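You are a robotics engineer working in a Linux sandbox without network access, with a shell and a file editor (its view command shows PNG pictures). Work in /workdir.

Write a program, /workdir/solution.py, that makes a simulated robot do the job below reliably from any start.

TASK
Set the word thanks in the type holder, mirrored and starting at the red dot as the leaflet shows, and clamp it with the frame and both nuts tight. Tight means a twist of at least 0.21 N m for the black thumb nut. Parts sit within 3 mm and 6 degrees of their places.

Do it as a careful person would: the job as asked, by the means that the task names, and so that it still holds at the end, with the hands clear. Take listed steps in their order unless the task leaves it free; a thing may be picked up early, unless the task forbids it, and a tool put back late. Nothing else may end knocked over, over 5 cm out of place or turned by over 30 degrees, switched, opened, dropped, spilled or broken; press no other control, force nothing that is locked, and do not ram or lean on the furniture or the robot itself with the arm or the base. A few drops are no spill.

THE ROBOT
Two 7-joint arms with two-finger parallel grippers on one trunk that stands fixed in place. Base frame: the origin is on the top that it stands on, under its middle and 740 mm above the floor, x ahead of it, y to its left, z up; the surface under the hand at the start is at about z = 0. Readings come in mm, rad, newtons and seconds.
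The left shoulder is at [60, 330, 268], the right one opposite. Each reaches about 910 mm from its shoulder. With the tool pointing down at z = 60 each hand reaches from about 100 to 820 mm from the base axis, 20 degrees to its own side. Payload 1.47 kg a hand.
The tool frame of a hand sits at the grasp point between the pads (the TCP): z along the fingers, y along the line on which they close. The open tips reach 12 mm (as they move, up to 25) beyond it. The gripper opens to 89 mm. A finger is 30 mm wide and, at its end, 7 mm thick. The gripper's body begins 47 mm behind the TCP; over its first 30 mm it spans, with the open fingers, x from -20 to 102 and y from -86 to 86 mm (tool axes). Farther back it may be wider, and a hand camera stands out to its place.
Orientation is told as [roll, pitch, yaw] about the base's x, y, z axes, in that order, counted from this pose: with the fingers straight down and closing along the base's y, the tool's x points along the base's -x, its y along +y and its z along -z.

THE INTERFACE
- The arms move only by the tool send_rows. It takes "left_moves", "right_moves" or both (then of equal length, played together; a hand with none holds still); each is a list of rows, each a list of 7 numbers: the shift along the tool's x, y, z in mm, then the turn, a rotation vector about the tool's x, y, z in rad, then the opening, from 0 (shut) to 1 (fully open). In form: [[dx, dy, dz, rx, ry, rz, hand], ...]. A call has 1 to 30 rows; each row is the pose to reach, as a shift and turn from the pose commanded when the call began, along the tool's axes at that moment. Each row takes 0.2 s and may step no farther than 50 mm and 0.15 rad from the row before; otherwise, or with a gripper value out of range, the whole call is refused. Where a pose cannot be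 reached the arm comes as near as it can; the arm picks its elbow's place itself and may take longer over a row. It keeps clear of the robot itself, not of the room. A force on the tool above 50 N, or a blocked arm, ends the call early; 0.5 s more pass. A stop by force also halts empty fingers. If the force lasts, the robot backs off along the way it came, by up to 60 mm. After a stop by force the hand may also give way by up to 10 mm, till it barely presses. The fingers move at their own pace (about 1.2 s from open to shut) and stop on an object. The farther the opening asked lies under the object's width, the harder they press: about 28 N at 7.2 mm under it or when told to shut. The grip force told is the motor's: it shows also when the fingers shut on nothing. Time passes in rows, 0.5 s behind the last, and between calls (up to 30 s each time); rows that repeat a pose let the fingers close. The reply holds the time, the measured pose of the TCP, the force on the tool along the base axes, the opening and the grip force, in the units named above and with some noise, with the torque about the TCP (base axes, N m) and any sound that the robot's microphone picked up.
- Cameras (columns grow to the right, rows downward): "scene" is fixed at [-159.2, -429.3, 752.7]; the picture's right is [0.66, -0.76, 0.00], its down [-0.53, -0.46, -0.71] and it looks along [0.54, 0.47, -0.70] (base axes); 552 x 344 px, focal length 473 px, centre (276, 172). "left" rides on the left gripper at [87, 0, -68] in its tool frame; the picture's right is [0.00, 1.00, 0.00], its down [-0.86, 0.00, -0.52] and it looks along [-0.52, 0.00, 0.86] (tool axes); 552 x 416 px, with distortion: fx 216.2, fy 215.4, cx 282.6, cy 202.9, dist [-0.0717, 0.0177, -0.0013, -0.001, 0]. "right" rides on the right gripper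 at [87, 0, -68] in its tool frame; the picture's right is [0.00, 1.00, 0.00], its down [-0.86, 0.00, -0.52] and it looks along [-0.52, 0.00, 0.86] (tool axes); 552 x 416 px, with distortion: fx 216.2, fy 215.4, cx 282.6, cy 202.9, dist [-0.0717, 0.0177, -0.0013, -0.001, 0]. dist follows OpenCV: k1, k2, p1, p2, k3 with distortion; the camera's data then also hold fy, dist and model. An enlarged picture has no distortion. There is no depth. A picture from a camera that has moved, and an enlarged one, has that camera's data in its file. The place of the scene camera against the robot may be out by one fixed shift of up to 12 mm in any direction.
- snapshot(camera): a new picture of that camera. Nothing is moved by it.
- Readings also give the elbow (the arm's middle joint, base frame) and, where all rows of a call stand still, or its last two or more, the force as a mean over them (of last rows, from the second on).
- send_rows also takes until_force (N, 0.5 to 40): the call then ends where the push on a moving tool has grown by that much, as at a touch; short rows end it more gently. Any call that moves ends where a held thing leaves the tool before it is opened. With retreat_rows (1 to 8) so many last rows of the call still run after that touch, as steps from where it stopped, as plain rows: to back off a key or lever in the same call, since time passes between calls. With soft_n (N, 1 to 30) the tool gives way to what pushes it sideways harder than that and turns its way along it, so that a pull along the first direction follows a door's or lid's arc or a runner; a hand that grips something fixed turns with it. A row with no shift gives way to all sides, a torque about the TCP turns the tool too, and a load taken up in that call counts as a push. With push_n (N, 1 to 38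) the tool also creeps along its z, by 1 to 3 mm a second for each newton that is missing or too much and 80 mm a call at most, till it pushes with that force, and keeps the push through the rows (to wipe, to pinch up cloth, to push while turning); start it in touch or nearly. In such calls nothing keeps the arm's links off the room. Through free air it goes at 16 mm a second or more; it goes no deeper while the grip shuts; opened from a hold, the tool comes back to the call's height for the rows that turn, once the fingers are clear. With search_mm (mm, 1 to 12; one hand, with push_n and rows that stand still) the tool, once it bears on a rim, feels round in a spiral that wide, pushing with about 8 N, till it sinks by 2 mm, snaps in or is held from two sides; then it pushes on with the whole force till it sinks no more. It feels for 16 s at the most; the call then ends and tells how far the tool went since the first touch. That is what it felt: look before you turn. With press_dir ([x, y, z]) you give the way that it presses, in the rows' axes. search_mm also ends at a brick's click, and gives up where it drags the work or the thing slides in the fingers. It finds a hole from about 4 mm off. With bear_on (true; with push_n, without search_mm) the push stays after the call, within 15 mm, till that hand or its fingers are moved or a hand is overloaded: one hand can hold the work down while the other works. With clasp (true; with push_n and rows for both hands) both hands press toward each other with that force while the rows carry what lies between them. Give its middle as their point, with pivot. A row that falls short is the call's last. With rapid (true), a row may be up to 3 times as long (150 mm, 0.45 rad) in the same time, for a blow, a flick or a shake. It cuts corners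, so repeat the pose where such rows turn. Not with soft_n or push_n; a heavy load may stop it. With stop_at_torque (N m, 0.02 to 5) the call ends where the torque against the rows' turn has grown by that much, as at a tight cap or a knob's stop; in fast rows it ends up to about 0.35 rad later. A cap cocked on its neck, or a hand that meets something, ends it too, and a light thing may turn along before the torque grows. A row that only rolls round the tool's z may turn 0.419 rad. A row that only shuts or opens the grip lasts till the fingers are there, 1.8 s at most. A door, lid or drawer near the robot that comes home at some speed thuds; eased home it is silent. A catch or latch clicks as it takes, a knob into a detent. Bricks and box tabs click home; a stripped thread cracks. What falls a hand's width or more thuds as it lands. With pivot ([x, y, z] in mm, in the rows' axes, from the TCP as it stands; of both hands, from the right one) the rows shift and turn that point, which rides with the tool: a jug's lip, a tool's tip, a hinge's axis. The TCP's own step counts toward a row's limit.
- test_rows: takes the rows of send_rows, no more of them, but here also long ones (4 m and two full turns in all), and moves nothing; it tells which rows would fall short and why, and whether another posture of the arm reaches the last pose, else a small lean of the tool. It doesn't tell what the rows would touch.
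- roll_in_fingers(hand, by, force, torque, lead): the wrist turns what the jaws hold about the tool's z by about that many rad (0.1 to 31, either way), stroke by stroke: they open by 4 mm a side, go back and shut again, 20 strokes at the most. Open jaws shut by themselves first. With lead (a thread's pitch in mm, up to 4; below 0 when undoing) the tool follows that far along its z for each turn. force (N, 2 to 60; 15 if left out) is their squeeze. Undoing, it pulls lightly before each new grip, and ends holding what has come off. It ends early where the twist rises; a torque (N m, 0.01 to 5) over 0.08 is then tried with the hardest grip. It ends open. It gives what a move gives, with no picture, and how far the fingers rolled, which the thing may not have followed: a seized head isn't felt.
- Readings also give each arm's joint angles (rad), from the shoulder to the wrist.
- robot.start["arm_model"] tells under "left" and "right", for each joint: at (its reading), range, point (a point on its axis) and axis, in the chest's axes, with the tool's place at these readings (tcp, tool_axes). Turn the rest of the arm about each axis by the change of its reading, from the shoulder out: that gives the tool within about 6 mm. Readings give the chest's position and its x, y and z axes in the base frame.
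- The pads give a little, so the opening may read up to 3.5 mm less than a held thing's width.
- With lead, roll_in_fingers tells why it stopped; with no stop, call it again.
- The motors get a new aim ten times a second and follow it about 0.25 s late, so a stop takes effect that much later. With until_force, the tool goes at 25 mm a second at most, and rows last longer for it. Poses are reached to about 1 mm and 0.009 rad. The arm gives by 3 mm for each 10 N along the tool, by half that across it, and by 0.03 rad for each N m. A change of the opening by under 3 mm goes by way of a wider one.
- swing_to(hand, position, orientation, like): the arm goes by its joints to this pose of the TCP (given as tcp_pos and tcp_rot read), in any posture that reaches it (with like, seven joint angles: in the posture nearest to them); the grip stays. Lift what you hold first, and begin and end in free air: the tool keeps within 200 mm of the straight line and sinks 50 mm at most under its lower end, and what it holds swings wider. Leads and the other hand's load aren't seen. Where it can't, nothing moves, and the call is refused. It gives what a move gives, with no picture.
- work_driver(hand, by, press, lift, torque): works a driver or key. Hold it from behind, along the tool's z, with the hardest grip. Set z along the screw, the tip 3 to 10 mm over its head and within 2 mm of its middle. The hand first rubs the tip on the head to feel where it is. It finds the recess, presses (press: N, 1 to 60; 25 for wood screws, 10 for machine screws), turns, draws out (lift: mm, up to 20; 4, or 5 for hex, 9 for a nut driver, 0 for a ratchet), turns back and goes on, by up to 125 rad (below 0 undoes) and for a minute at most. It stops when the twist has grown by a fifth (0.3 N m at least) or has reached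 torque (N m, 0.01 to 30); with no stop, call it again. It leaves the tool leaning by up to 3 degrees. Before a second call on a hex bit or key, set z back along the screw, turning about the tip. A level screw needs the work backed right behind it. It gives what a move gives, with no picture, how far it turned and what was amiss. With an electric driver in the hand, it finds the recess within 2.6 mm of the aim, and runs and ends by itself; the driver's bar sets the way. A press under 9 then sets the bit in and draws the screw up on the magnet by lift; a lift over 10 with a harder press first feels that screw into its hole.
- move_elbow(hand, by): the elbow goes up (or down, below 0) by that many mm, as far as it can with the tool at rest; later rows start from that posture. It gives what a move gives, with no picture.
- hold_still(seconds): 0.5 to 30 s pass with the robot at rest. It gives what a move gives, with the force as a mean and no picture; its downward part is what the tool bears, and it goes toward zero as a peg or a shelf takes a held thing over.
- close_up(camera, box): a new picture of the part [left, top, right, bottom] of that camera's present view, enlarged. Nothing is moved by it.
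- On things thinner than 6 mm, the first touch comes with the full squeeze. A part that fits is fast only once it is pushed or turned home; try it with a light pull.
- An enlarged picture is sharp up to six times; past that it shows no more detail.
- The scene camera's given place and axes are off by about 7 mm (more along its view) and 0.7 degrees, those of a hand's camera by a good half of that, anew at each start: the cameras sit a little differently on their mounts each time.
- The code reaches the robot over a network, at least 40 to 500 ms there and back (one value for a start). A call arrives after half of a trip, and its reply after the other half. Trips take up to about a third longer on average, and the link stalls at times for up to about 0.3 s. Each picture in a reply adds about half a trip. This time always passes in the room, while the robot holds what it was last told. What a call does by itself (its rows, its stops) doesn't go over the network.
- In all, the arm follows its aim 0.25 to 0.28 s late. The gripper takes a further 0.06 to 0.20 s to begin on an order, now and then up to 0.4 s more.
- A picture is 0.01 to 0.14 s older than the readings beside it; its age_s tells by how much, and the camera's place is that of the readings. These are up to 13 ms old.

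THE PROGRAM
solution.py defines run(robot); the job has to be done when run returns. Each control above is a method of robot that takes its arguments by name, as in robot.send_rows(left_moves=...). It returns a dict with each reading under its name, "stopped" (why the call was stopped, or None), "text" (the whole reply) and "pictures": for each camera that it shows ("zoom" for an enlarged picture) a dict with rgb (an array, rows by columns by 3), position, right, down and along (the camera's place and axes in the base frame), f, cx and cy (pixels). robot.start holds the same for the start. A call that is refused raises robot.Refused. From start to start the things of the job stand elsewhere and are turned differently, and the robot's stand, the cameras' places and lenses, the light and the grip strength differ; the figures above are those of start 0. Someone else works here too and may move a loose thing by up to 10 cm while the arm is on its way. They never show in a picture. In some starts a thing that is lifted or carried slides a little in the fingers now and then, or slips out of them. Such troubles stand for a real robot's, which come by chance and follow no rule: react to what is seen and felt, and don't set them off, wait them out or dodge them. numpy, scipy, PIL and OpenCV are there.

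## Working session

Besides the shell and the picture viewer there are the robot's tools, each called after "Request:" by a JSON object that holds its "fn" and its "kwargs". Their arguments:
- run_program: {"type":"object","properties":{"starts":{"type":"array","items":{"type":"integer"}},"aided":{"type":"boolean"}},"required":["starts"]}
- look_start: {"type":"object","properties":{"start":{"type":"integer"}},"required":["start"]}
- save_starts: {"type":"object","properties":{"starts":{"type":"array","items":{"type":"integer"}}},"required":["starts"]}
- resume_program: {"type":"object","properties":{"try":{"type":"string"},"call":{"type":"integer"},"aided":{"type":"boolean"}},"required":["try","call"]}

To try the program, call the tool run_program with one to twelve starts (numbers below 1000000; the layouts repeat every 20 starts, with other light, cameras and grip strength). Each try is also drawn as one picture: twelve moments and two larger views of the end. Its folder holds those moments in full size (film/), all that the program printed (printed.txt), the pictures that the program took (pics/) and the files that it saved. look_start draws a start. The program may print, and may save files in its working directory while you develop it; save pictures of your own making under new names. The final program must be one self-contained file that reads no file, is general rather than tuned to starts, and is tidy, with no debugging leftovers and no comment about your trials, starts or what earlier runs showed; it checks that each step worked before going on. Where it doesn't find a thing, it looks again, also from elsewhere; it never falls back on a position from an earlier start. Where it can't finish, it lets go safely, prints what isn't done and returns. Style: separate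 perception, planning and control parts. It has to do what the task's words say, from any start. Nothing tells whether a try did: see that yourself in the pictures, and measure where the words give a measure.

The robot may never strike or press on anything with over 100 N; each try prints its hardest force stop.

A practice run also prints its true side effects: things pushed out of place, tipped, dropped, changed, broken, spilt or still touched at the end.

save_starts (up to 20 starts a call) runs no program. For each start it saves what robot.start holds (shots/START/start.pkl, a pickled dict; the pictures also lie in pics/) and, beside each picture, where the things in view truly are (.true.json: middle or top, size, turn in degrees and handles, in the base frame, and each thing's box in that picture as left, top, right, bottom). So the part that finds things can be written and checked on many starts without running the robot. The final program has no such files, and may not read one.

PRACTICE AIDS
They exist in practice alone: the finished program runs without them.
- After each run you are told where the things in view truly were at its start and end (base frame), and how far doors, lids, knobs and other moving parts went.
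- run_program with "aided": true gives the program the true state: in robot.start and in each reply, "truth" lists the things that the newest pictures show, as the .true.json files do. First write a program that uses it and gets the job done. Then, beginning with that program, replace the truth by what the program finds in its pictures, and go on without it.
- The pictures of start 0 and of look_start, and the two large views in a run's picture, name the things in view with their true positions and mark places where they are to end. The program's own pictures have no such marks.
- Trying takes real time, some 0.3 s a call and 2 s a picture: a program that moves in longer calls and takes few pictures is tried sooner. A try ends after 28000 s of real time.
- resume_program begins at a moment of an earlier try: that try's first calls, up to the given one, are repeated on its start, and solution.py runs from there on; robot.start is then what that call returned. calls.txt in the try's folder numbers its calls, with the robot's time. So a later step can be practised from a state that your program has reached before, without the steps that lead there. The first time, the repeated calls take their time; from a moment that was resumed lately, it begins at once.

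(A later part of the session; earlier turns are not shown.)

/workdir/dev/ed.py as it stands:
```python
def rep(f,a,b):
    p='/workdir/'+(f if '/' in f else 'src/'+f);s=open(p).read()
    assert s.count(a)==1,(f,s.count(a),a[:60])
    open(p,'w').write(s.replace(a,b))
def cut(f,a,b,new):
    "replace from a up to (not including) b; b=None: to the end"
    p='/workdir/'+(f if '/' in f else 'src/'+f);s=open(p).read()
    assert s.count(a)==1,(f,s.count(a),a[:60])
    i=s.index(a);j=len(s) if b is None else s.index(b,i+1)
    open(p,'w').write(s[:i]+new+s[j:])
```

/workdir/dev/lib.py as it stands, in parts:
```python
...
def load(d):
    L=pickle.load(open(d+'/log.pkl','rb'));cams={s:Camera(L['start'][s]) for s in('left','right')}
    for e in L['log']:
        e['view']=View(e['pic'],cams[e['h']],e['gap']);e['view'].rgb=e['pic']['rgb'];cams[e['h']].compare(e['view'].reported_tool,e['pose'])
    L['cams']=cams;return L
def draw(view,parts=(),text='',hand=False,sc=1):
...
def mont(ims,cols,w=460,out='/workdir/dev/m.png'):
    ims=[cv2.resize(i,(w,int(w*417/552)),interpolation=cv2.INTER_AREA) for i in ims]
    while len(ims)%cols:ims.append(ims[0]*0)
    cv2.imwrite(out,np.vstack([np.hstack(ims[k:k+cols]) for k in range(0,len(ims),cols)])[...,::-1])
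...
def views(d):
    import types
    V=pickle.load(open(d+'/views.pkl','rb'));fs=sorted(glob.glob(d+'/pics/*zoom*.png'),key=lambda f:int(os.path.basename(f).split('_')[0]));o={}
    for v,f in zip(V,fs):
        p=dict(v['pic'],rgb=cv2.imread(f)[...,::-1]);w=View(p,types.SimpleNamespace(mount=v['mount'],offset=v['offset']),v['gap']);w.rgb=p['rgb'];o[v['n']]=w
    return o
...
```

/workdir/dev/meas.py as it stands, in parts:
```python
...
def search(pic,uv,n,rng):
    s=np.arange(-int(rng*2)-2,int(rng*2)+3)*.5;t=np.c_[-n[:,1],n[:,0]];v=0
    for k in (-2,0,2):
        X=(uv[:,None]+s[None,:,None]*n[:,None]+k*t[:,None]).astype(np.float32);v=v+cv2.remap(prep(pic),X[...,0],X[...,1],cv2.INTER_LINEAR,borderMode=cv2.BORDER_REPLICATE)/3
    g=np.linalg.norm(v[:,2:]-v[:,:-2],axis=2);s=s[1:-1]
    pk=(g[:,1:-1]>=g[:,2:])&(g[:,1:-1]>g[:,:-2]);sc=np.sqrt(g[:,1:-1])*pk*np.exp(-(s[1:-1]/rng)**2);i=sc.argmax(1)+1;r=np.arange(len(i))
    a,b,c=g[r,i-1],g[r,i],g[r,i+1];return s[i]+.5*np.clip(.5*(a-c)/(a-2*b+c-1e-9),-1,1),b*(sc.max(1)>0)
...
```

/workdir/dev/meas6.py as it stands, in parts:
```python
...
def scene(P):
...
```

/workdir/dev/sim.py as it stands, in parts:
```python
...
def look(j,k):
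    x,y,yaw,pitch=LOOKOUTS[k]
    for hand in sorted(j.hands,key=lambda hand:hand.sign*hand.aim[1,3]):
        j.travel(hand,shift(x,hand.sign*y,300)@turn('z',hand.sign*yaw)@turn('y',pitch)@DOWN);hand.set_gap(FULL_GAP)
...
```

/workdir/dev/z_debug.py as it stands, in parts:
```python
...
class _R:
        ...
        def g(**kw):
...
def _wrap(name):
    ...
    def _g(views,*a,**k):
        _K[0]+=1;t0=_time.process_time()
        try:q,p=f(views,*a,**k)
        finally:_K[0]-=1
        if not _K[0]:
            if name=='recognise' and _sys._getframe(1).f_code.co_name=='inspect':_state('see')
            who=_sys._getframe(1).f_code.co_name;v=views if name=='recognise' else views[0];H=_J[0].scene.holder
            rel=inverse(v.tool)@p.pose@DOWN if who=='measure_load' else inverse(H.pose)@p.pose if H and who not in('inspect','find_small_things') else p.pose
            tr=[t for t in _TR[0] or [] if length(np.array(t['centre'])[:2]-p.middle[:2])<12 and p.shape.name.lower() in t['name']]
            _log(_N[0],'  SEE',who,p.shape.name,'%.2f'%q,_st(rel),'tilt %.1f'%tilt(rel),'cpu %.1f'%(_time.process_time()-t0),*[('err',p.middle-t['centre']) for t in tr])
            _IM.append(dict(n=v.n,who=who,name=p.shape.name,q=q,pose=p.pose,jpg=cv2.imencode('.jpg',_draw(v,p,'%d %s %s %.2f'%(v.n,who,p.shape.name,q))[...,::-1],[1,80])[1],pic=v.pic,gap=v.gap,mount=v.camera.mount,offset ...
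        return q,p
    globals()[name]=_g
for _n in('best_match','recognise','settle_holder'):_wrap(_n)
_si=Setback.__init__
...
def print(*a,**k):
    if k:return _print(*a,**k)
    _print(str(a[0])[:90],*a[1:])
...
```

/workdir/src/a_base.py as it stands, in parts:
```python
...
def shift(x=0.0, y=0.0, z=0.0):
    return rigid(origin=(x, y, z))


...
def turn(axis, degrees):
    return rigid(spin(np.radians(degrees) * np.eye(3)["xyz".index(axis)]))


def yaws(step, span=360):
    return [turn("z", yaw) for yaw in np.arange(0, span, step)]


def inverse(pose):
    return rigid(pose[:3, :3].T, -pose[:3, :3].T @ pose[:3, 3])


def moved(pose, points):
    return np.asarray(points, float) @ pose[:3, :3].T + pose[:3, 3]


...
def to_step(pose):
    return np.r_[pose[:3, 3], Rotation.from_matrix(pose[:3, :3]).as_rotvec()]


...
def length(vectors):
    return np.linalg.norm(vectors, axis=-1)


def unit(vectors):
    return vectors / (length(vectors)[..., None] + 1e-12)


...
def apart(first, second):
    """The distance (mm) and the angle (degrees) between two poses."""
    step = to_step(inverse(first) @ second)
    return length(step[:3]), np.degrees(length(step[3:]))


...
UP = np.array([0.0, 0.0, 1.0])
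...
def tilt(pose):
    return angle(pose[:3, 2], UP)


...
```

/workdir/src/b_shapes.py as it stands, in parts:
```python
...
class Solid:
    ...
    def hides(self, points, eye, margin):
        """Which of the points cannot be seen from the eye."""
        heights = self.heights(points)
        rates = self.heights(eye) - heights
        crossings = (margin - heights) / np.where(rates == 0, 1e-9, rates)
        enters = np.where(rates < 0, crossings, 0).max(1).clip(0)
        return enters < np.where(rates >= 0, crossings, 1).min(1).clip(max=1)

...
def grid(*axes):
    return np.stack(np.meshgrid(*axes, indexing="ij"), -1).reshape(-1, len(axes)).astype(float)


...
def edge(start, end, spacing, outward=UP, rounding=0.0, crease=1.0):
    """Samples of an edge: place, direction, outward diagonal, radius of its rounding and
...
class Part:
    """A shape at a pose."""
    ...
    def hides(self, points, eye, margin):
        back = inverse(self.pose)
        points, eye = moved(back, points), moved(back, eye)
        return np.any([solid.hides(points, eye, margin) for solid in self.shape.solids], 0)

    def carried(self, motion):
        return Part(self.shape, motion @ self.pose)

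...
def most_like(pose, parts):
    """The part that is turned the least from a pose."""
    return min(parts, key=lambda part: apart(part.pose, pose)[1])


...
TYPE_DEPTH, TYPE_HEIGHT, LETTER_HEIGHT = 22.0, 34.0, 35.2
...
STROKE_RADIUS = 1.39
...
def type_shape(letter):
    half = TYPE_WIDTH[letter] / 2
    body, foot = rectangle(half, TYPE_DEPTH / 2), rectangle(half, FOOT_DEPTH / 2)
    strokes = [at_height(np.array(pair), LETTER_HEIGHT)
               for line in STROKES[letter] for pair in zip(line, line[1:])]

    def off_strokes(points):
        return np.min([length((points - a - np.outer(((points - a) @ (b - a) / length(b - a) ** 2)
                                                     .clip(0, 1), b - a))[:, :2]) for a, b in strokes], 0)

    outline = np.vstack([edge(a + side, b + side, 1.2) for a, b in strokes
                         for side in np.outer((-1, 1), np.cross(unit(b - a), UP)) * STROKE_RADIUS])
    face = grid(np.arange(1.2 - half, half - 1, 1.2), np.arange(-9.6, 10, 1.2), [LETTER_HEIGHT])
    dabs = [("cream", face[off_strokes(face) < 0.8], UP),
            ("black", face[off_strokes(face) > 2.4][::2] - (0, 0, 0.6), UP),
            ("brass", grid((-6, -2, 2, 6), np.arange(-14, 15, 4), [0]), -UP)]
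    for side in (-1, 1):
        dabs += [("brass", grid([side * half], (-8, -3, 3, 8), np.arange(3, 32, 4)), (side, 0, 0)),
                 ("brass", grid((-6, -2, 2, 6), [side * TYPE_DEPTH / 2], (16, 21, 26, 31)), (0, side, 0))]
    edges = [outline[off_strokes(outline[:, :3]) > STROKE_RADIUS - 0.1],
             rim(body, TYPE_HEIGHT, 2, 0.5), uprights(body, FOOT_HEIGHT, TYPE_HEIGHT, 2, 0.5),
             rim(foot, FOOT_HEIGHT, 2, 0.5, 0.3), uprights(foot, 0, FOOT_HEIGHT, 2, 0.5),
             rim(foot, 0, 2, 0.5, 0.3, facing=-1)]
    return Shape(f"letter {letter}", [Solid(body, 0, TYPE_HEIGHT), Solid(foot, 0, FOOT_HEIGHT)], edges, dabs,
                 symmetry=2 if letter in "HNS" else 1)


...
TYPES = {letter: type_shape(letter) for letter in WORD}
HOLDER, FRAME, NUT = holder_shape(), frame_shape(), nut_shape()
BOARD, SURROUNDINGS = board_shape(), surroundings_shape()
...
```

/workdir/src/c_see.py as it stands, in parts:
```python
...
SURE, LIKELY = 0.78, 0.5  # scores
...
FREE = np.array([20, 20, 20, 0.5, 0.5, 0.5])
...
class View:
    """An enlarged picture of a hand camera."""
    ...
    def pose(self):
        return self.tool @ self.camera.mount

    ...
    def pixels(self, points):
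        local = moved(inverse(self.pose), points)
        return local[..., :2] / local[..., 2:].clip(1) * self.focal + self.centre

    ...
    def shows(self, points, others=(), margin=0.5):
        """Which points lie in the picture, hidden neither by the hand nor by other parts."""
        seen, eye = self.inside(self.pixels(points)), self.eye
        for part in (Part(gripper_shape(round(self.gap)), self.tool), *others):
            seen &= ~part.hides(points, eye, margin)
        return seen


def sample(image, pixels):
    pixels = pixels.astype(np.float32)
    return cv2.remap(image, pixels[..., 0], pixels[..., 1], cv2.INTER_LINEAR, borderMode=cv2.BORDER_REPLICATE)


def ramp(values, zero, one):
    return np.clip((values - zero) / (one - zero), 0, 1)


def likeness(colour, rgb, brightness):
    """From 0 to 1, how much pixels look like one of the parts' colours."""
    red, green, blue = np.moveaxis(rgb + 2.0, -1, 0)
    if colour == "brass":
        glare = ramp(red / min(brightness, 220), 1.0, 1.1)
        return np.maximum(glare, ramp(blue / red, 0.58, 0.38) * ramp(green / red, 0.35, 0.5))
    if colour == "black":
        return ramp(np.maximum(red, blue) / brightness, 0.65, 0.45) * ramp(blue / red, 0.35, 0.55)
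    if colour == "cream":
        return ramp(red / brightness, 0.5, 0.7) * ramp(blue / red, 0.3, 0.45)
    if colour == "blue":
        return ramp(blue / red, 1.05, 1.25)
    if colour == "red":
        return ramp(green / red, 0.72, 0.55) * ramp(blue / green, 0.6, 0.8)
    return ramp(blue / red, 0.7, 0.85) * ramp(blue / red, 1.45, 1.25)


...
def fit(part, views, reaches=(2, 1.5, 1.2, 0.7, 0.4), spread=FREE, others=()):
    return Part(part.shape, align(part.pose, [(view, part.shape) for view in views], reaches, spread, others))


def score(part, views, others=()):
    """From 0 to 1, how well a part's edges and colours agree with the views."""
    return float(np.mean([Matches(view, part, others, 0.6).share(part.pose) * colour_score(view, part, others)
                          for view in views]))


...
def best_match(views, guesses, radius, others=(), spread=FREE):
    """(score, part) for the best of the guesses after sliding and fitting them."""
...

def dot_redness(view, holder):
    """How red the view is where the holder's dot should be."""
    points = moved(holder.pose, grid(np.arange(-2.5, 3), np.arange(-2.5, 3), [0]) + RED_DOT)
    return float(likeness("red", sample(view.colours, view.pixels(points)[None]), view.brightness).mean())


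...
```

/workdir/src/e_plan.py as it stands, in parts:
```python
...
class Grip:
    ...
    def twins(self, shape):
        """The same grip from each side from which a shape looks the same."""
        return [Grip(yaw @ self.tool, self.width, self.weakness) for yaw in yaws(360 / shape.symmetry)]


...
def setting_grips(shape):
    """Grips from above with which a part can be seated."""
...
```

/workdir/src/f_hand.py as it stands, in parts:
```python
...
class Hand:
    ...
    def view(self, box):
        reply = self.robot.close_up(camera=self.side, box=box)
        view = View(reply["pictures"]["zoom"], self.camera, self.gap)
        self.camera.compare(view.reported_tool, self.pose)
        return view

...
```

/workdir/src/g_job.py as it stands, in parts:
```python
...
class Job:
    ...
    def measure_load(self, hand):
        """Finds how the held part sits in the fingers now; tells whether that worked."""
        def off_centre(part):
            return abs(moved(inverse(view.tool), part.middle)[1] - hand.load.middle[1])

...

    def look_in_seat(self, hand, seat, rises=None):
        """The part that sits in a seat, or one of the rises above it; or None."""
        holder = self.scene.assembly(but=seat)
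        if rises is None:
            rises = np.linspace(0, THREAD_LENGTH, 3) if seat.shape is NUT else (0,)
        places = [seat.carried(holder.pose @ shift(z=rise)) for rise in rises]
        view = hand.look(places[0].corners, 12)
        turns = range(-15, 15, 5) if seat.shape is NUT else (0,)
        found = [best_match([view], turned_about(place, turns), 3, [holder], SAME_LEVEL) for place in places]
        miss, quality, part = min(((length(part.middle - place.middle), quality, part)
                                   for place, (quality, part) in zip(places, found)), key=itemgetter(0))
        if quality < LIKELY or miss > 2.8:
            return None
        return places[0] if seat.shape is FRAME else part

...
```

View /workdir/dev/m.png

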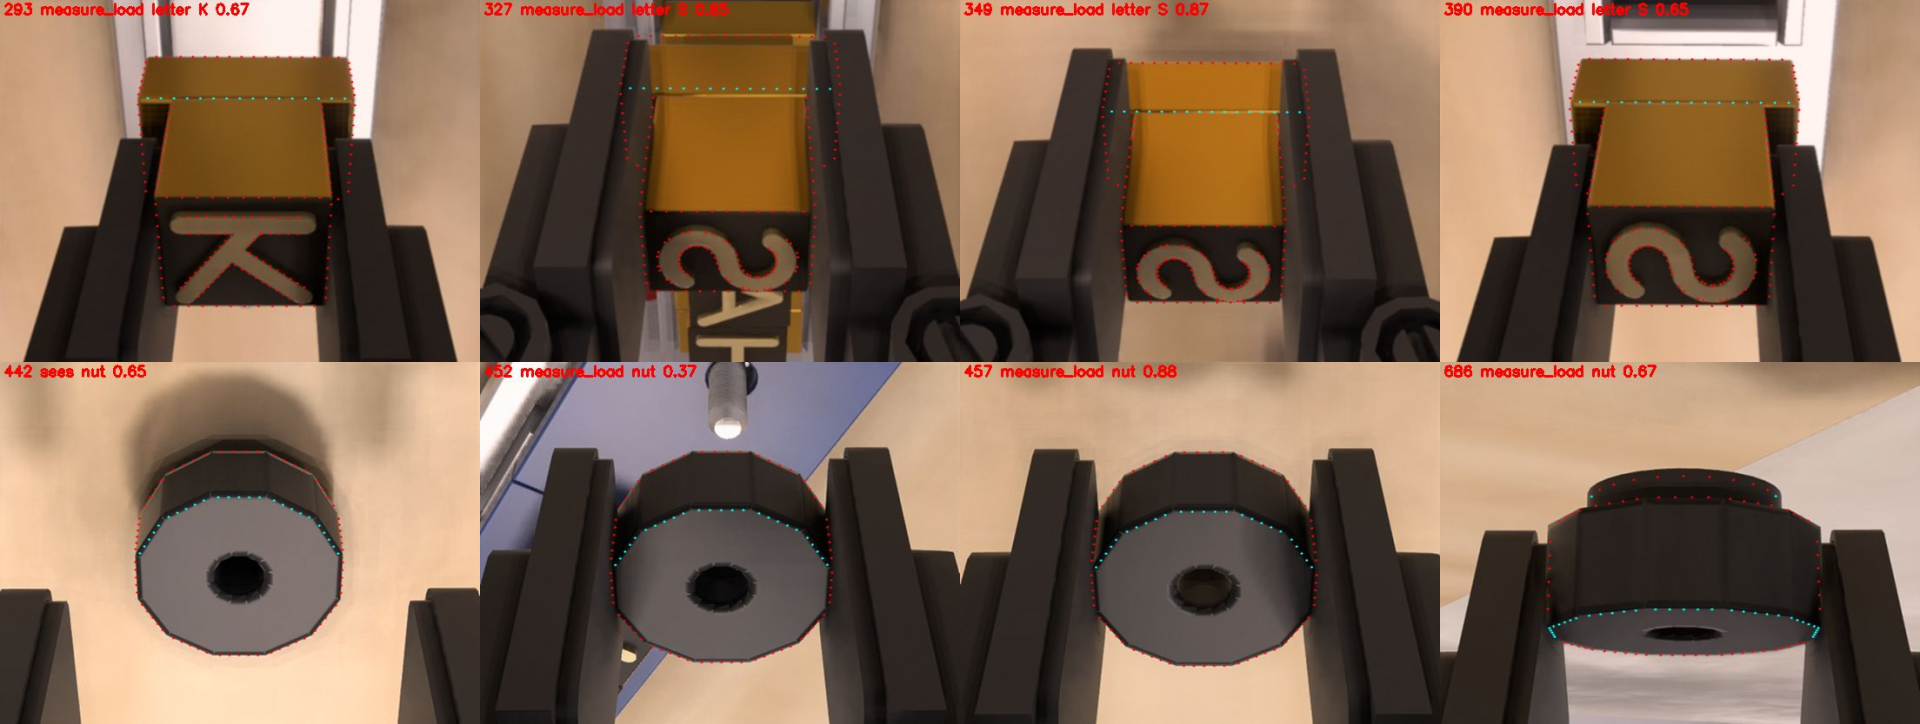

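```bash
cd /workdir/dev; cat > mkset.py <<'EOF'
"collects saved views with their results and true centres into set.pkl (no pixels)"
from lib import *
import re
out=[]
for d in sorted(glob.glob('/workdir/runs/02[2-5]_*')+glob.glob('/workdir/runs/03[1-9]_*')+glob.glob('/workdir/runs/0[4-9]*')):
    if not os.path.exists(d+'/views.pkl'):continue
    V=pickle.load(open(d+'/views.pkl','rb'));fs=sorted(glob.glob(d+'/pics/*zoom*.png'),key=lambda f:int(os.path.basename(f).split('_')[0]))
    F={v['n']:(f,v) for v,f in zip(V,fs)};S=pickle.load(open(d+'/seen.pkl','rb'));L=[l for l in open(d+'/log.txt') if '  SEE ' in l]
    if len(S)!=len(L):print('skip',d);continue
    for e,l in zip(S,L):
        if e['n'] not in F:continue
        m=re.search(r"'err', array\(\[(.*?)\]",l);err=np.array([float(x) for x in m.group(1).split(',')]) if m else None
        out.append(dict(run=d.split('/')[-1],n=e['n'],who=e['who'],name=e['name'],q=e['q'],pose=e['pose'],err=err,file=F[e['n']][0],**{k:F[e['n']][1][k] for k in('pic','gap')},mount=e.get('mount',F[e['n']][1]['mount']),offset=e.get('offset',F[e['n']][1]['offset'])))
pickle.dump(out,open('set.pkl','wb'));print(Counter((e['who'],e['name'][:3]) for e in out))
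EOF
cat >> lib.py <<'EOF'
SHAPES={s.name:s for s in[*TYPES.values(),NUT,FRAME,HOLDER,BOARD]}
def setview(e):
    import types
    p=dict(e['pic'],rgb=cv2.imread(e['file'])[...,::-1]);w=View(p,types.SimpleNamespace(mount=e['mount'],offset=e['offset']),e['gap']);w.rgb=p['rgb'];return w
def dataset(*who):return [e for e in pickle.load(open('/workdir/dev/set.pkl','rb')) if not who or e['who'] in who]
EOF
python3 mkset.py; cat > t_col.py <<'EOF'
"colour statistics of dabs on true fits"
from lib import *
R={}
D=[e for e in dataset('measure_load','inspect','find_small_things','look_in_seat') if e['err'] is not None and e['name']!='frame' and length(e['err'])<(2 if e['who']=='measure_load' else 5)]
for e in D[::2]:
    v=setview(e);p=Part(SHAPES[e['name']],e['pose'])
    for colour,places,normal in p.shape.dabs:
        pts=moved(p.pose,places)
        if unit(v.eye-pts.mean(0))@p.pose[:3,:3]@normal>.3:
            pts=pts[v.shows(pts)&~p.hides(pts,v.eye,-.1)]
            if len(pts)>3:
                c=sample(v.colours,v.pixels(pts)[None])[0];m=np.median(c,0)+2
                R.setdefault((e['who'][:7],e['name'][:3],colour),[]).append((m[0]/v.brightness,m[2]/m[0],likeness(colour,c,v.brightness).mean(),v.brightness))
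for k,x in sorted(R.items()):
    x=np.array(x);P=[0,2,10,50,90,98,100];print(k,len(x),'r/b',np.percentile(x[:,0],P),'b/r',np.percentile(x[:,1],[0,2,50,98,100]),'like',np.percentile(x[:,2],[0,2,10,50]))
EOF
time python3 t_col.py
```

```text
Counter({('find_small_things', 'let'): 684, ('sees_seated', 'let'): 594, ('inspect', 'let'): 523, ('find_small_things', 'nut'): 469, ('measure_holder', 'hol'): 437, ('sees', 'let'): 346, ('measure_load', 'let'): 275, ('inspect', 'fra'): 270, ('sees_seated', 'nut'): 225, ('inspect', 'nut'): 187, ('sees', 'nut'): 115, ('measure_load', 'nut'): 111, ('sees_seated', 'fra'): 90, ('<genexpr>', 'hol'): 56, ('measure', 'hol'): 43, ('look_in_seat', 'let'): 27, ('measure_load', 'fra'): 26, ('sees', 'fra'): 25, ('look_in_seat', 'nut'): 22, ('look_in_seat', 'fra'): 2})
('find_sm', 'let', 'black') 237 r/b [0.24 0.3  0.32 0.37 0.43 0.45 0.48] b/r [0.56 0.6  0.69 0.86 0.9 ] like [0.86 0.89 1.   1.  ]
('find_sm', 'let', 'brass') 207 r/b [0.44 0.49 0.55 0.68 0.77 1.   1.15] b/r [0.1  0.14 0.22 0.34 0.55] like [0.91 0.98 1.   1.  ]
('find_sm', 'let', 'cream') 237 r/b [0.98 1.01 1.01 1.05 1.11 1.15 1.17] b/r [0.51 0.52 0.65 0.85 0.91] like [0.76 1.   1.   1.  ]
('find_sm', 'nut', 'black') 199 r/b [0.23 0.24 0.26 0.3  0.35 0.37 0.39] b/r [0.83 0.83 0.92 1.03 1.04] like [1. 1. 1. 1.]
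('inspect', 'let', 'black') 186 r/b [0.13 0.14 0.22 0.32 0.39 0.42 0.44] b/r [0.48 0.54 0.68 0.86 0.95] like [0.67 0.84 0.92 1.  ]
('inspect', 'let', 'brass') 282 r/b [0.43 0.49 0.56 0.71 0.83 1.01 1.11] b/r [0.11 0.12 0.21 0.37 0.45] like [0.82 0.97 1.   1.  ]
('inspect', 'let', 'cream') 186 r/b [0.51 0.55 0.77 1.02 1.12 1.15 1.17] b/r [0.43 0.46 0.59 0.76 0.85] like [0.18 0.28 0.97 1.  ]
('inspect', 'nut', 'black') 90 r/b [0.22 0.24 0.25 0.26 0.46 0.47 0.5 ] b/r [0.83 0.86 0.92 1.04 1.05] like [0.76 0.87 0.92 1.  ]
('look_in', 'let', 'black') 6 r/b [0.25 0.25 0.26 0.27 0.34 0.38 0.39] b/r [0.66 0.66 0.67 0.83 0.84] like [1. 1. 1. 1.]
('look_in', 'let', 'brass') 7 r/b [0.24 0.24 0.25 0.45 0.59 0.59 0.6 ] b/r [0.19 0.19 0.28 0.67 0.67] like [0.06 0.06 0.07 1.  ]
('look_in', 'let', 'cream') 6 r/b [0.85 0.85 0.85 1.02 1.27 1.3  1.3 ] b/r [0.56 0.56 0.57 0.61 0.61] like [1. 1. 1. 1.]
('look_in', 'nut', 'black') 6 r/b [0.24 0.24 0.27 0.3  0.33 0.34 0.34] b/r [0.88 0.88 0.93 0.94 0.94] like [1. 1. 1. 1.]
('measure', 'let', 'black') 94 r/b [0.1  0.11 0.14 0.21 0.35 0.4  0.43] b/r [0.5  0.5  0.7  0.89 0.94] like [0.62 0.65 0.82 0.99]
('measure', 'let', 'brass') 108 r/b [0.43 0.46 0.55 0.69 0.91 1.02 1.04] b/r [0.12 0.13 0.2  0.33 0.36] like [0.97 1.   1.   1.  ]
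('measure', 'let', 'cream') 93 r/b [0.32 0.44 0.5  0.76 1.06 1.2  1.28] b/r [0.42 0.43 0.6  0.7  0.74] like [0.   0.01 0.13 0.87]
('measure', 'nut', 'black') 52 r/b [0.13 0.13 0.14 0.16 0.31 0.39 0.61] b/r [0.82 0.85 0.89 1.02 1.05] like [0.23 0.85 1.   1.  ]
real	0m15.716s
user	0m13.320s
sys	0m1.199s
```

```bash
cd /workdir/dev; cat > t_reg.py <<'EOF'
"scores of true fits, of wrong letters and of false spots"
from lib import *
R={}
D=[e for e in dataset('measure_load','inspect','find_small_things') if e['name']!='frame']
for e in D[::2]:
    v=setview(e);p=Part(SHAPES[e['name']],e['pose'])
    if e['err'] is None:
        if e['q']<.5:R.setdefault(('false',e['name'][:3]),[]).append((score(fit(p,[v]),[v]),0,0,0,e))
    elif length(e['err'])<(2 if e['who']=='measure_load' else 5) and e['q']>.55:
        f=fit(p,[v]);q=score(f,[v]);true=p.middle-e['err'];wrong=0
        if p.shape is not NUT and tilt(p.pose)<30 and e['who']!='measure_load':
            wrong=max(score(fit(Part(s,p.pose@y),[v]),[v]) for s in TYPES.values() for y in yaws(180,360/s.symmetry) if s is not p.shape or y[0,0]<0)
        R.setdefault((e['who'][:7],e['name'][:3]),[]).append((q,q-wrong,length(f.middle-true),apart(f.pose,p.pose)[1],e))
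for k,x in sorted(R.items()):
    w=min(x,key=lambda r:r[0]*(-1 if k[0]=='false' else 1))[-1]
    x=np.array([r[:-1] for r in x]);print(k,len(x),'q',np.percentile(x[:,0],[0,2,10,50,90,98,100]),'margin',np.percentile(x[:,1],[0,2,50]),'err',np.percentile(x[:,2],[50,90,100]),'ang',np.percentile(x[:,3],[50,90,100]),w['run'],w['n'])
EOF
python3 t_reg.py > /tmp/o1.txt & sleep 5; cp -r ../src ../bak/src_033; cat > /tmp/e1.py <<'EOF'
exec(open('/workdir/dev/ed.py').read())
cut('b_shapes.py','    outline = np.vstack([edge(a + side','    face = grid(','''    # A raised stroke ends at its upper edge on the far side and at its lower edge on the near one.
    outline = np.vstack([edge(*np.array([a, b]) + STROKE_RADIUS * side - drop * UP, 1.2, unit(UP + facing * side), 0, 0.01)
                         for a, b in strokes for side in np.outer((-1, 1), np.cross(unit(b - a), UP))
                         for facing, drop in ((1, 0), (-1, LETTER_HEIGHT - TYPE_HEIGHT))])
''')
rep('c_see.py','brightness, 0.65, 0.45) * ramp(blue / red, 0.35, 0.55)','brightness, 0.8, 0.6) * ramp(blue / red, 0.35, 0.48)')
rep('c_see.py','ramp(red / brightness, 0.5, 0.7) * ramp(blue / red, 0.3, 0.45)','ramp(red / brightness, 0.25, 0.45) * ramp(blue / red, 0.3, 0.42)')
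EOF
python3 /tmp/e1.py; time python3 t_reg.py; wait; cat /tmp/o1.txt
```

```text
('false', 'let') 61 q [0.05 0.05 0.08 0.2  0.38 0.51 0.7 ] margin [0. 0. 0.] err [0. 0. 0.] ang [0. 0. 0.] 025_start58 278
('false', 'nut') 37 q [0.03 0.04 0.05 0.37 0.39 0.4  0.4 ] margin [0. 0. 0.] err [0. 0. 0.] ang [0. 0. 0.] 025_start45 818
('find_sm', 'let') 266 q [0.66 0.78 0.83 0.89 0.94 0.96 0.97] margin [0.17 0.2  0.37] err [ 1.94  5.96 11.13] ang [0.61 1.51 4.57] 032_start64 146
('find_sm', 'nut') 200 q [0.76 0.78 0.82 0.86 0.88 0.89 0.9 ] margin [0.76 0.78 0.86] err [2.38 4.44 9.72] ang [1.81 3.58 5.16] 032_start63 271
('inspect', 'let') 255 q [0.62 0.74 0.83 0.9  0.96 0.97 0.98] margin [-0.05  0.15  0.39] err [1.03 2.21 4.93] ang [0.31 0.92 4.81] 032_start77 799
('inspect', 'nut') 91 q [0.81 0.81 0.86 0.88 0.89 0.89 0.89] margin [0.81 0.81 0.88] err [1.11 1.41 2.53] ang [1.32 3.02 4.12] 025_start55 517
('measure', 'let') 120 q [0.72 0.77 0.84 0.93 0.96 0.96 0.97] margin [0.72 0.77 0.93] err [0.81 1.5  6.23] ang [ 0.38  1.43 11.07] 025_start43 144
('measure', 'nut') 52 q [0.6  0.75 0.86 0.88 0.89 0.89 0.89] margin [0.6  0.75 0.88] err [1.   1.39 1.78] ang [0.71 2.2  2.74] 025_start43 302
('false', 'let') 61 q [0.04 0.05 0.08 0.2  0.39 0.55 0.64] margin [0. 0. 0.] err [0. 0. 0.] ang [0. 0. 0.] 025_start58 278
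('false', 'nut') 37 q [0.   0.   0.03 0.2  0.34 0.35 0.35] margin [0. 0. 0.] err [0. 0. 0.] ang [0. 0. 0.] 025_start54 34
('find_sm', 'let') 266 q [0.65 0.84 0.9  0.95 0.97 0.97 0.98] margin [0.24 0.33 0.51] err [ 1.71  5.33 11.12] ang [0.52 1.45 4.29] 032_start64 146
('find_sm', 'nut') 200 q [0.76 0.78 0.82 0.86 0.88 0.89 0.9 ] margin [0.76 0.78 0.86] err [2.38 4.44 9.72] ang [1.81 3.58 5.16] 032_start63 271
('inspect', 'let') 255 q [0.61 0.7  0.84 0.95 0.97 0.98 0.98] margin [0.06 0.14 0.49] err [0.97 2.24 7.71] ang [0.25 0.84 4.26] 032_start60 486
('inspect', 'nut') 91 q [0.79 0.81 0.85 0.88 0.89 0.89 0.89] margin [0.79 0.81 0.88] err [1.11 1.41 2.53] ang [1.32 3.02 4.12] 033_start82 437
('measure', 'let') 120 q [0.61 0.64 0.68 0.87 0.96 0.96 0.97] margin [0.61 0.64 0.87] err [0.8  1.36 2.16] ang [ 0.31  1.1  11.32] 025_start52 245
('measure', 'nut') 52 q [0.6  0.75 0.85 0.88 0.89 0.89 0.89] margin [0.6  0.75 0.88] err [1.   1.39 1.78] ang [0.71 2.2  2.74] 025_start43 302
real	1m14.612s
user	2m26.767s
sys	0m2.221s
```

```bash
cd /workdir/dev; sed -i 's/for facing, drop in ((1, 0), (-1, LETTER_HEIGHT - TYPE_HEIGHT))/for facing, drop in ((1, -0.3), (-1, 0.3))/' ../src/b_shapes.py; python3 t_reg.py > /tmp/o1.txt & sleep 5; cp ../bak/src_033/b_shapes.py ../src/; echo "old glyph, new colours"; python3 t_reg.py | grep let; wait; echo "drop .6"; grep let /tmp/o1.txt
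```

```text
old glyph, new colours
('false', 'let') 61 q [0.05 0.06 0.1  0.24 0.39 0.56 0.7 ] margin [0. 0. 0.] err [0. 0. 0.] ang [0. 0. 0.] 025_start58 278
('find_sm', 'let') 266 q [0.65 0.85 0.9  0.95 0.97 0.97 0.98] margin [0.18 0.26 0.42] err [ 1.71  5.33 11.12] ang [0.52 1.45 4.29] 032_start64 146
('inspect', 'let') 255 q [0.67 0.79 0.88 0.95 0.97 0.98 0.98] margin [0.06 0.15 0.44] err [0.97 2.24 7.71] ang [0.25 0.84 4.26] 032_start77 799
('measure', 'let') 120 q [0.74 0.77 0.89 0.95 0.97 0.97 0.97] margin [0.74 0.77 0.95] err [0.8  1.36 2.16] ang [ 0.31  1.1  11.32] 032_start60 1337
drop .6
('false', 'let') 61 q [0.   0.05 0.09 0.2  0.39 0.54 0.72] margin [0. 0. 0.] err [0. 0. 0.] ang [0. 0. 0.] 025_start58 278
('find_sm', 'let') 266 q [0.6  0.84 0.89 0.93 0.96 0.97 0.98] margin [0.18 0.23 0.41] err [ 1.83  5.71 10.67] ang [0.61 1.5  6.98] 032_start64 146
('inspect', 'let') 255 q [0.62 0.74 0.8  0.93 0.96 0.97 0.98] margin [-0.12  0.09  0.42] err [1.07 2.15 5.51] ang [0.39 0.97 4.34] 032_start77 799
('measure', 'let') 120 q [0.69 0.71 0.76 0.88 0.94 0.96 0.96] margin [0.69 0.71 0.88] err [0.78 1.41 2.38] ang [ 0.46  1.61 10.16] 025_start59 500
```

```bash
cd /workdir/dev; cat > /tmp/e1.py <<'EOF'
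exec(open('/workdir/dev/ed.py').read())
cut('g_job.py','        def off_centre(part):','    def look_in_seat(','''        quality, load = seen_in_fingers(hand.look(hand.load.carried(hand.pose).corners, 8), hand.load)
        if quality > LIKELY:
            hand.load = load
        return quality > LIKELY

''')
rep('c_see.py','def dot_redness(','''def seen_in_fingers(view, load):
    """(score, part) for a held part, in the tool's frame. A slide counts only where it fits clearly better."""
    def merit(part):
        step = part.carried(inverse(view.tool)).middle - load.middle
        return score(part, [view]) - abs(step[1]) / 10 - 0.08 * ramp(length(step), 1.5, 4)

    pads = shift(z=15)
    slides = [pads @ turn("y", roll * 22 / load.shape.radius) @ shift(z=sag) @ inverse(pads)
              for roll in range(-32, 33, 8) for sag in (0, 4, 8)]
    between_pads = np.r_[FREE[:3], np.where(abs(load.pose[1, :3]) > 0.9, FREE[3:], 0.003)]
    kept = fit(load.carried(view.tool), [view], spread=between_pads)
    slid = best_match([view], [load.carried(view.tool @ slide) for slide in slides], 8, spread=between_pads)[1]
    part = max(kept, slid, key=merit)
    return merit(part), most_like(load.pose, part.carried(inverse(view.tool)).twins())


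def dot_redness(''')
rep('dev/z_debug.py',"for _n in('best_match','recognise','settle_holder')","for _n in('best_match','recognise','settle_holder','seen_in_fingers')")
rep('dev/z_debug.py',"v=views if name=='recognise' else views[0];H=_J[0].scene.holder","v=views if isinstance(views,View) else views[0];H=_J[0].scene.holder;p0=p\n            if name=='seen_in_fingers':p=p.carried(v.tool)")
rep('dev/z_debug.py',"offset=v.camera.offset))\n        return q,p","offset=v.camera.offset));p=p0\n        return q,p")
EOF
python3 /tmp/e1.py; cat > t_load.py <<'EOF'
"in-hand measurement with true and slid priors: t_load.py half"
from lib import *
rng=np.random.default_rng(0);R={};bad=[]
for e in dataset('measure_load')[int(sys.argv[1])::2]:
    if e['err'] is None:continue
    v=setview(e);p=Part(SHAPES[e['name']],e['pose']);true=moved(inverse(v.tool),p.middle-e['err']);p=p.carried(inverse(v.tool))
    p=max(p.twins(),key=lambda t:abs(t.pose[1,1]))
    G=[Part(p.shape,inverse(g.tool)) for g in setting_grips(p.shape)];G=[g for g in G if length(g.middle-true)<2.5]
    if length(e['err'])>2:
        if not G:print('no prior',e['run'],e['n'],e['err']);continue
        p=max((fit(g.carried(v.tool),[v],(1,.7,.4)) for g in G),key=lambda f:score(f,[v])).carried(inverse(v.tool))
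    for kind in('same','slid','slid'):
        M=shift(*rng.normal(0,(.7,.1,.7)))
        if kind=='slid':M=M@inverse(shift(z=15)@turn('y',rng.uniform(-30,30)*22/p.shape.radius)@shift(rng.uniform(-3,3),0,rng.uniform(0,8)-15))
        q,f=seen_in_fingers(v,p.carried(M));d=length(f.middle-true);a=min(apart(t.pose,p.pose)[1] for t in f.twins())
        R.setdefault((kind,e['name'][:3]),[]).append((q,d,a))
        if d>2.5 or q<.55 or a>5:print(kind,e['run'],e['n'],e['name'],'q %.2f d %.1f a %.0f'%(q,d,a),'true q %.2f'%score(p.carried(v.tool),[v]),'M',to_step(M)[[0,2,4]]);bad.append(draw(v,[f.carried(v.tool)],'%s %d %.2f'%(e['run'],e['n'],q)))
for k,x in sorted(R.items()):x=np.array(x);print(k,len(x),'q',np.percentile(x[:,0],[0,2,10,50]),'d',np.percentile(x[:,1],[50,90,98,100]),'a',np.percentile(x[:,2],[50,90,98,100]))
if bad:mont(bad[:12],4,400,'/workdir/dev/m%s.png'%sys.argv[1])
EOF
python3 t_load.py 1 > /tmp/o1.txt & time python3 t_load.py 0; wait; cat /tmp/o1.txt
```

```text
same 025_start45 100 letter H q 0.79 d 5.6 a 2 true q 0.95 M [-0.75 -0.9   0.  ]
slid 025_start45 187 letter N q 0.78 d 3.0 a 9 true q 0.94 M [ 7.37 -1.09 -0.35]
slid 025_start46 129 letter H q 0.77 d 7.0 a 4 true q 0.96 M [ 3.72 -1.25 -0.25]
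slid 025_start46 129 letter H q 0.77 d 7.0 a 4 true q 0.96 M [ 2.41 -4.37 -0.19]
no prior 025_start50 103 [-0.7  0.6 -2.3]
same 025_start52 200 letter N q 0.72 d 4.7 a 0 true q 0.96 M [-0.54 -0.84  0.  ]
slid 025_start52 200 letter N q 0.88 d 3.2 a 1 true q 0.96 M [ 6.06 -0.31 -0.23]
slid 025_start52 200 letter N q 0.77 d 3.3 a 1 true q 0.96 M [-0.85 -1.41 -0.09]
slid 025_start56 101 letter H q 0.67 d 5.0 a 3 true q 0.96 M [ 6.1  -1.01 -0.16]
same 025_start56 154 letter N q 0.87 d 1.0 a 26 true q 0.19 M [0.64 0.46 0.  ]
slid 025_start56 154 letter N q 0.84 d 1.0 a 26 true q 0.19 M [-2.46 -3.45  0.26]
slid 025_start56 154 letter N q 0.81 d 1.0 a 26 true q 0.19 M [ 3.54 -4.01 -0.19]
no prior 025_start59 252 [-5.6 -9.  -5.7]
no prior 032_start60 327 [ 4.  -5.2  1.4]
same 032_start60 1109 letter S q 0.64 d 4.6 a 18 true q 0.88 M [-1.34 -1.15  0.  ]
slid 032_start60 1245 letter S q 0.61 d 8.0 a 8 true q 0.84 M [-0.08 -8.89  0.15]
slid 032_start60 1337 letter S q 0.58 d 8.2 a 8 true q 0.74 M [-6.72 -6.01  0.38]
slid 032_start60 1385 letter S q 0.60 d 7.3 a 8 true q 0.88 M [-0.6  -2.92  0.18]
same 032_start63 221 letter H q 0.87 d 1.8 a 11 true q 0.92 M [-0.05 -0.63  0.  ]
same 032_start64 200 letter T q 0.15 d 5.3 a 47 true q 0.24 M [ 1.4  -0.47  0.  ]
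slid 032_start64 200 letter T q 0.20 d 9.0 a 14 true q 0.24 M [-7.25 -3.91  0.28]
slid 032_start64 200 letter T q 0.14 d 5.3 a 47 true q 0.24 M [ 1.74 -2.59 -0.03]
slid 032_start64 263 letter H q 0.68 d 6.9 a 4 true q 0.95 M [-0.14 -5.08 -0.06]
slid 032_start66 185 letter H q 0.71 d 5.1 a 2 true q 0.95 M [-6.7  -5.6   0.42]
slid 032_start66 185 letter H q 0.72 d 5.1 a 2 true q 0.95 M [-3.83 -2.44  0.19]
same 032_start66 312 letter H q 0.06 d 10.2 a 4 true q 0.10 M [-0.37  0.03  0.  ]
slid 032_start66 312 letter H q 0.26 d 3.9 a 23 true q 0.10 M [-4.2  -6.69  0.11]
slid 032_start66 312 letter H q 0.16 d 15.8 a 23 true q 0.10 M [ 4.07 -3.41 -0.29]
slid 032_start66 411 letter H q 0.65 d 8.5 a 12 true q 0.97 M [ 1.01 -7.37  0.07]
same 033_start82 327 letter S q 0.85 d 4.1 a 4 true q 0.65 M [-0.75  0.48  0.  ]
slid 033_start82 327 letter S q 0.79 d 4.1 a 4 true q 0.65 M [-2.15 -5.97  0.1 ]
slid 033_start82 327 letter S q 0.79 d 4.1 a 4 true q 0.65 M [-2.76 -3.51  0.23]
no prior 033_start85 170 [ 2.7 11.6 -1.3]
('same', 'fra') 12 q [0.84 0.84 0.86 0.9 ] d [0.69 1.14 1.4  1.47] a [0.04 0.11 0.15 0.16]
('same', 'let') 134 q [0.06 0.69 0.85 0.94] d [ 0.83  1.69  4.94 10.22] a [ 0.02  0.16 13.38 46.88]
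('same', 'nut') 54 q [0.79 0.8  0.85 0.87] d [1.03 1.42 2.25 2.42] a [0.02 0.21 1.5  1.6 ]
('slid', 'fra') 24 q [0.77 0.77 0.8  0.83] d [0.7  1.17 1.48 1.49] a [0.04 0.13 0.24 0.25]
('slid', 'let') 268 q [0.14 0.6  0.79 0.87] d [ 0.87  1.7   7.2  15.75] a [ 0.02  1.73 13.07 46.92]
('slid', 'nut') 108 q [0.67 0.72 0.77 0.79] d [1.01 1.39 2.21 2.48] a [0.06 0.37 1.62 2.58]
slid 025_start46 204 letter N q 0.71 d 6.4 a 2 true q 0.96 M [-0.58 -5.99  0.14]
no prior 025_start52 177 [ 3.2 -2.5  0. ]
no prior 025_start54 221 [-1.9 -5.9  0.4]
no prior 025_start55 313 [ 2.3 -4.8 19. ]
no prior 025_start55 511 [7.2 2.5 2. ]
slid 025_start56 94 letter H q 0.65 d 5.5 a 3 true q 0.94 M [ 2.61 -5.   -0.31]
slid 025_start58 87 letter H q 0.55 d 2.0 a 3 true q 0.49 M [ 1.04 -5.48 -0.19]
slid 025_start58 87 letter H q 0.85 d 0.6 a 9 true q 0.49 M [ 1.21 -6.89 -0.08]
slid 025_start59 218 letter H q 0.64 d 4.4 a 6 true q 0.97 M [ 0.16 -5.71 -0.05]
slid 025_start59 218 letter H q 0.66 d 4.2 a 6 true q 0.97 M [-2.85 -4.41  0.18]
slid 031_start98 362 letter N q 0.72 d 13.3 a 42 true q 0.95 M [-6.44 -7.17  0.37]
slid 031_start98 362 letter N q 0.56 d 8.5 a 5 true q 0.95 M [ 1.84 -4.66 -0.25]
slid 032_start45 90 letter H q 0.78 d 4.1 a 1 true q 0.95 M [ 4.95 -5.41 -0.15]
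slid 032_start45 159 letter N q 0.55 d 9.8 a 15 true q 0.93 M [ 6.48  0.97 -0.25]
slid 032_start45 326 nut q 0.60 d 2.7 a 1 true q 0.79 M [-7.8  -4.14  0.46]
no prior 032_start45 538 [-0.6  5.1 -0.9]
slid 032_start60 297 letter A q 0.63 d 3.9 a 12 true q 0.86 M [-1.76 -4.84  0.  ]
slid 032_start60 1267 letter S q 0.62 d 8.0 a 8 true q 0.85 M [-0.08 -8.89  0.15]
slid 032_start60 1361 letter S q 0.61 d 8.4 a 8 true q 0.90 M [-6.72 -6.01  0.38]
no prior 032_start60 1638 [ 0.8  4.1 16.9]
no prior 032_start61 184 [ 5.1 -0.1  0.8]
same 032_start64 935 nut q 0.80 d 3.7 a 0 true q 0.80 M [-0.48 -0.58  0.  ]
slid 032_start64 935 nut q 0.73 d 3.6 a 0 true q 0.80 M [-3.19 -4.98  0.06]
slid 032_start64 935 nut q 0.73 d 3.6 a 0 true q 0.80 M [-8.9  -5.12  0.49]
slid 032_start66 95 letter T q 0.73 d 4.3 a 2 true q 0.90 M [-4.9  -0.28  0.42]
no prior 032_start66 223 [-1.1 -0.7 -1.7]
slid 032_start66 752 letter K q 0.54 d 9.3 a 8 true q 0.96 M [ 4.23 -3.36 -0.3 ]
same 032_start68 224 letter A q 0.21 d 8.2 a 24 true q 0.17 M [ 0.55 -0.46  0.  ]
slid 032_start68 224 letter A q 0.13 d 3.1 a 0 true q 0.17 M [ 0.3  -1.19  0.04]
slid 032_start68 224 letter A q 0.21 d 4.0 a 44 true q 0.17 M [ 6.91 -5.08 -0.29]
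slid 032_start68 460 letter K q 0.63 d 8.5 a 13 true q 0.77 M [-2.66 -2.64  0.17]
slid 032_start69 129 letter H q 0.83 d 3.1 a 2 true q 0.96 M [-3.12 -5.97  0.31]
no prior 032_start71 411 [ 2.7 -0.3 -1.8]
same 032_start72 246 letter A q 0.35 d 1.0 a 0 true q 0.35 M [-0.17 -0.99  0.  ]
slid 032_start72 246 letter A q 0.29 d 1.3 a 0 true q 0.35 M [-3.28 -0.67  0.06]
slid 032_start72 246 letter A q 0.21 d 1.1 a 0 true q 0.35 M [-2.73 -4.48  0.14]
no prior 032_start72 563 [-1.5 -2.6  1.5]
same 032_start77 254 letter H q 0.06 d 0.6 a 0 true q 0.10 M [-1.62  0.29  0.  ]
slid 032_start77 254 letter H q 0.54 d 8.9 a 20 true q 0.10 M [-4.71 -2.39  0.31]
slid 032_start77 254 letter H q 0.41 d 16.6 a 59 true q 0.10 M [-5.06 -0.57  0.44]
no prior 033_start82 686 [-2.7 -2.1  0.9]
no prior 033_start85 163 [ 2.6  6.  -2.6]
no prior 033_start85 177 [-1.6 -3.7 -0.9]
('same', 'fra') 14 q [0.79 0.8  0.84 0.9 ] d [0.79 1.14 1.34 1.41] a [0.03 0.11 0.17 0.19]
('same', 'let') 126 q [0.06 0.5  0.87 0.94] d [0.9  1.52 1.88 8.22] a [ 0.02  0.04  1.77 24.34]
('same', 'nut') 53 q [0.63 0.8  0.84 0.87] d [1.02 1.5  2.12 3.65] a [0.04 0.22 1.8  2.06]
('slid', 'fra') 28 q [0.71 0.71 0.78 0.82] d [0.83 1.16 1.41 1.41] a [0.04 0.13 0.19 0.2 ]
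('slid', 'let') 252 q [0.13 0.54 0.77 0.86] d [ 0.93  1.73  8.5  16.64] a [ 0.02  2.24 13.46 58.91]
('slid', 'nut') 106 q [0.57 0.6  0.77 0.79] d [0.98 1.61 2.68 3.6 ] a [0.04 0.6  1.86 1.89]
real	1m15.546s
user	2m25.138s
sys	0m0.776s
```

```bash
cd /workdir/dev; cat > /tmp/e1.py <<'EOF'
exec(open('/workdir/dev/ed.py').read())
cut('c_see.py','    kept = fit(load.carried','    return merit(part), most_like','''    slid = best_match([view], [load.carried(view.tool @ slide) for slide in slides], 8, spread=between_pads)[1]
    starts = [part.carried(shift(*depth * unit(part.middle - view.eye)))
              for part in (load.carried(view.tool), slid) for depth in range(-8, 9, 2)]
    part = max((fit(start, [view], (1, 0.7, 0.4), between_pads) for start in starts), key=merit)
''')
EOF
python3 /tmp/e1.py; sed -i "s/print('no prior',e\['run'\],e\['n'\],e\['err'\]);//; s/    for kind in('same'/    if score(p.carried(v.tool),[v])<.4:continue\n    for kind in('same'/" t_load.py; python3 t_load.py 1 > /tmp/o1.txt & time python3 t_load.py 0; wait; cat /tmp/o1.txt
```

```text
slid 025_start45 187 letter N q 0.80 d 2.7 a 8 true q 0.94 M [ 7.37 -1.09 -0.35]
slid 025_start46 85 letter H q 0.86 d 2.9 a 1 true q 0.92 M [ 2.91 -1.99 -0.15]
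slid 025_start56 204 letter K q 0.84 d 6.7 a 2 true q 0.96 M [ 3.58 -4.01 -0.19]
slid 025_start59 500 letter S q 0.60 d 1.7 a 12 true q 0.78 M [-4.11 -3.46  0.35]
slid 025_start59 500 letter S q 0.26 d 11.2 a 6 true q 0.78 M [ 8.23 -7.98 -0.38]
same 025_start59 699 nut q 0.87 d 2.6 a 2 true q 0.83 M [0.2  0.66 0.  ]
slid 025_start59 699 nut q 0.87 d 2.6 a 2 true q 0.83 M [-0.91  0.1   0.1 ]
slid 032_start60 1159 letter S q 0.62 d 7.6 a 14 true q 0.76 M [-5.24 -1.92  0.26]
slid 032_start60 1385 letter S q 0.53 d 10.1 a 52 true q 0.88 M [-8.12 -2.04  0.34]
slid 032_start60 1385 letter S q 0.60 d 7.4 a 8 true q 0.88 M [-6.72 -6.01  0.38]
slid 032_start63 221 letter H q 0.83 d 1.9 a 11 true q 0.92 M [ 5.15 -4.31 -0.43]
slid 032_start63 221 letter H q 0.83 d 2.6 a 0 true q 0.92 M [ 2.38 -4.39 -0.05]
slid 032_start66 185 letter H q 0.72 d 5.0 a 2 true q 0.95 M [-6.39 -3.85  0.3 ]
slid 032_start68 386 letter N q 0.65 d 12.2 a 40 true q 0.96 M [-9.56  0.96  0.42]
slid 032_start69 153 letter H q 0.59 d 7.2 a 8 true q 0.96 M [ 6.85  0.28 -0.28]
slid 032_start71 156 letter H q 0.63 d 4.0 a 6 true q 0.96 M [ 7.33 -5.05 -0.4 ]
slid 032_start72 499 letter K q 0.90 d 3.5 a 3 true q 0.93 M [ 3.16 -4.   -0.04]
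slid 032_start72 624 letter K q 0.93 d 4.4 a 1 true q 0.96 M [-1.4  -2.43  0.13]
same 033_start82 327 letter S q 0.86 d 5.2 a 4 true q 0.65 M [ 0.36 -0.74  0.  ]
slid 033_start85 184 letter H q 0.49 d 13.3 a 30 true q 0.95 M [-4.06 -0.61  0.35]
('same', 'fra') 12 q [0.85 0.85 0.86 0.9 ] d [0.63 0.97 1.41 1.53] a [0.05 0.08 0.15 0.17]
('same', 'let') 131 q [0.73 0.77 0.88 0.94] d [0.83 1.35 1.8  5.19] a [0.03 0.31 1.02 4.48]
('same', 'nut') 54 q [0.81 0.83 0.85 0.87] d [0.98 1.41 2.26 2.56] a [0.15 1.07 1.74 1.87]
('slid', 'fra') 24 q [0.78 0.78 0.8  0.83] d [0.7  1.65 1.81 1.82] a [0.09 0.2  0.22 0.23]
('slid', 'let') 262 q [0.26 0.61 0.8  0.87] d [ 0.86  1.63  7.34 13.29] a [ 0.04  0.47 10.39 51.78]
('slid', 'nut') 108 q [0.73 0.75 0.77 0.8 ] d [0.99 1.41 1.65 2.58] a [0.1  0.98 1.98 2.2 ]
slid 025_start43 191 letter K q 0.91 d 5.1 a 1 true q 0.96 M [ 3.3  -2.02 -0.09]
same 025_start43 302 nut q 0.68 d 2.8 a 2 true q 0.69 M [-0.31  1.22  0.  ]
slid 025_start43 302 nut q 0.62 d 3.0 a 2 true q 0.69 M [-7.99 -2.25  0.34]
slid 025_start43 302 nut q 0.62 d 3.0 a 2 true q 0.69 M [-5.28 -3.49  0.07]
same 025_start58 87 letter H q 0.75 d 1.8 a 16 true q 0.49 M [ 0.14 -1.44  0.  ]
slid 025_start58 87 letter H q 0.85 d 0.7 a 9 true q 0.49 M [ 1.21 -6.89 -0.08]
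slid 025_start59 218 letter H q 0.66 d 4.6 a 6 true q 0.97 M [ 0.16 -5.71 -0.05]
slid 025_start59 218 letter H q 0.67 d 4.5 a 6 true q 0.97 M [-2.85 -4.41  0.18]
slid 031_start98 362 letter N q 0.72 d 13.3 a 42 true q 0.95 M [-6.44 -7.17  0.37]
slid 032_start45 159 letter N q 0.65 d 10.9 a 19 true q 0.93 M [ 6.48  0.97 -0.25]
slid 032_start60 297 letter A q 0.64 d 4.1 a 12 true q 0.86 M [-1.76 -4.84  0.  ]
slid 032_start60 1267 letter S q 0.62 d 8.0 a 8 true q 0.85 M [-0.08 -8.89  0.15]
slid 032_start60 1361 letter S q 0.61 d 8.4 a 8 true q 0.90 M [-6.72 -6.01  0.38]
same 032_start64 935 nut q 0.81 d 3.9 a 0 true q 0.80 M [-0.48 -0.58  0.  ]
slid 032_start64 935 nut q 0.73 d 3.7 a 0 true q 0.80 M [-3.19 -4.98  0.06]
slid 032_start64 935 nut q 0.73 d 4.0 a 0 true q 0.80 M [-8.9  -5.12  0.49]
slid 032_start66 752 letter K q 0.62 d 15.9 a 5 true q 0.96 M [ 4.23 -3.36 -0.3 ]
slid 032_start68 460 letter K q 0.59 d 6.8 a 7 true q 0.77 M [-7.04 -6.34  0.45]
slid 032_start71 92 letter T q 0.85 d 4.1 a 2 true q 0.93 M [-4.1  -6.15  0.4 ]
('same', 'fra') 14 q [0.8  0.8  0.84 0.89] d [0.81 1.18 1.35 1.41] a [0.1  0.15 0.19 0.2 ]
('same', 'let') 123 q [0.75 0.83 0.87 0.94] d [0.88 1.41 1.72 2.02] a [ 0.03  0.23  0.82 15.89]
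('same', 'nut') 53 q [0.68 0.79 0.85 0.87] d [1.08 1.63 2.77 3.9 ] a [0.07 1.1  1.62 2.  ]
('slid', 'fra') 28 q [0.73 0.75 0.78 0.82] d [0.88 1.4  1.45 1.47] a [0.08 0.17 0.21 0.21]
('slid', 'let') 246 q [0.57 0.62 0.8  0.87] d [ 0.88  1.54  6.91 15.85] a [ 0.04  0.7   8.04 41.77]
('slid', 'nut') 106 q [0.62 0.73 0.77 0.79] d [1.01 1.62 3.03 4.  ] a [0.08 0.73 1.6  1.89]
real	2m35.785s
user	5m6.639s
sys	0m0.596s
```

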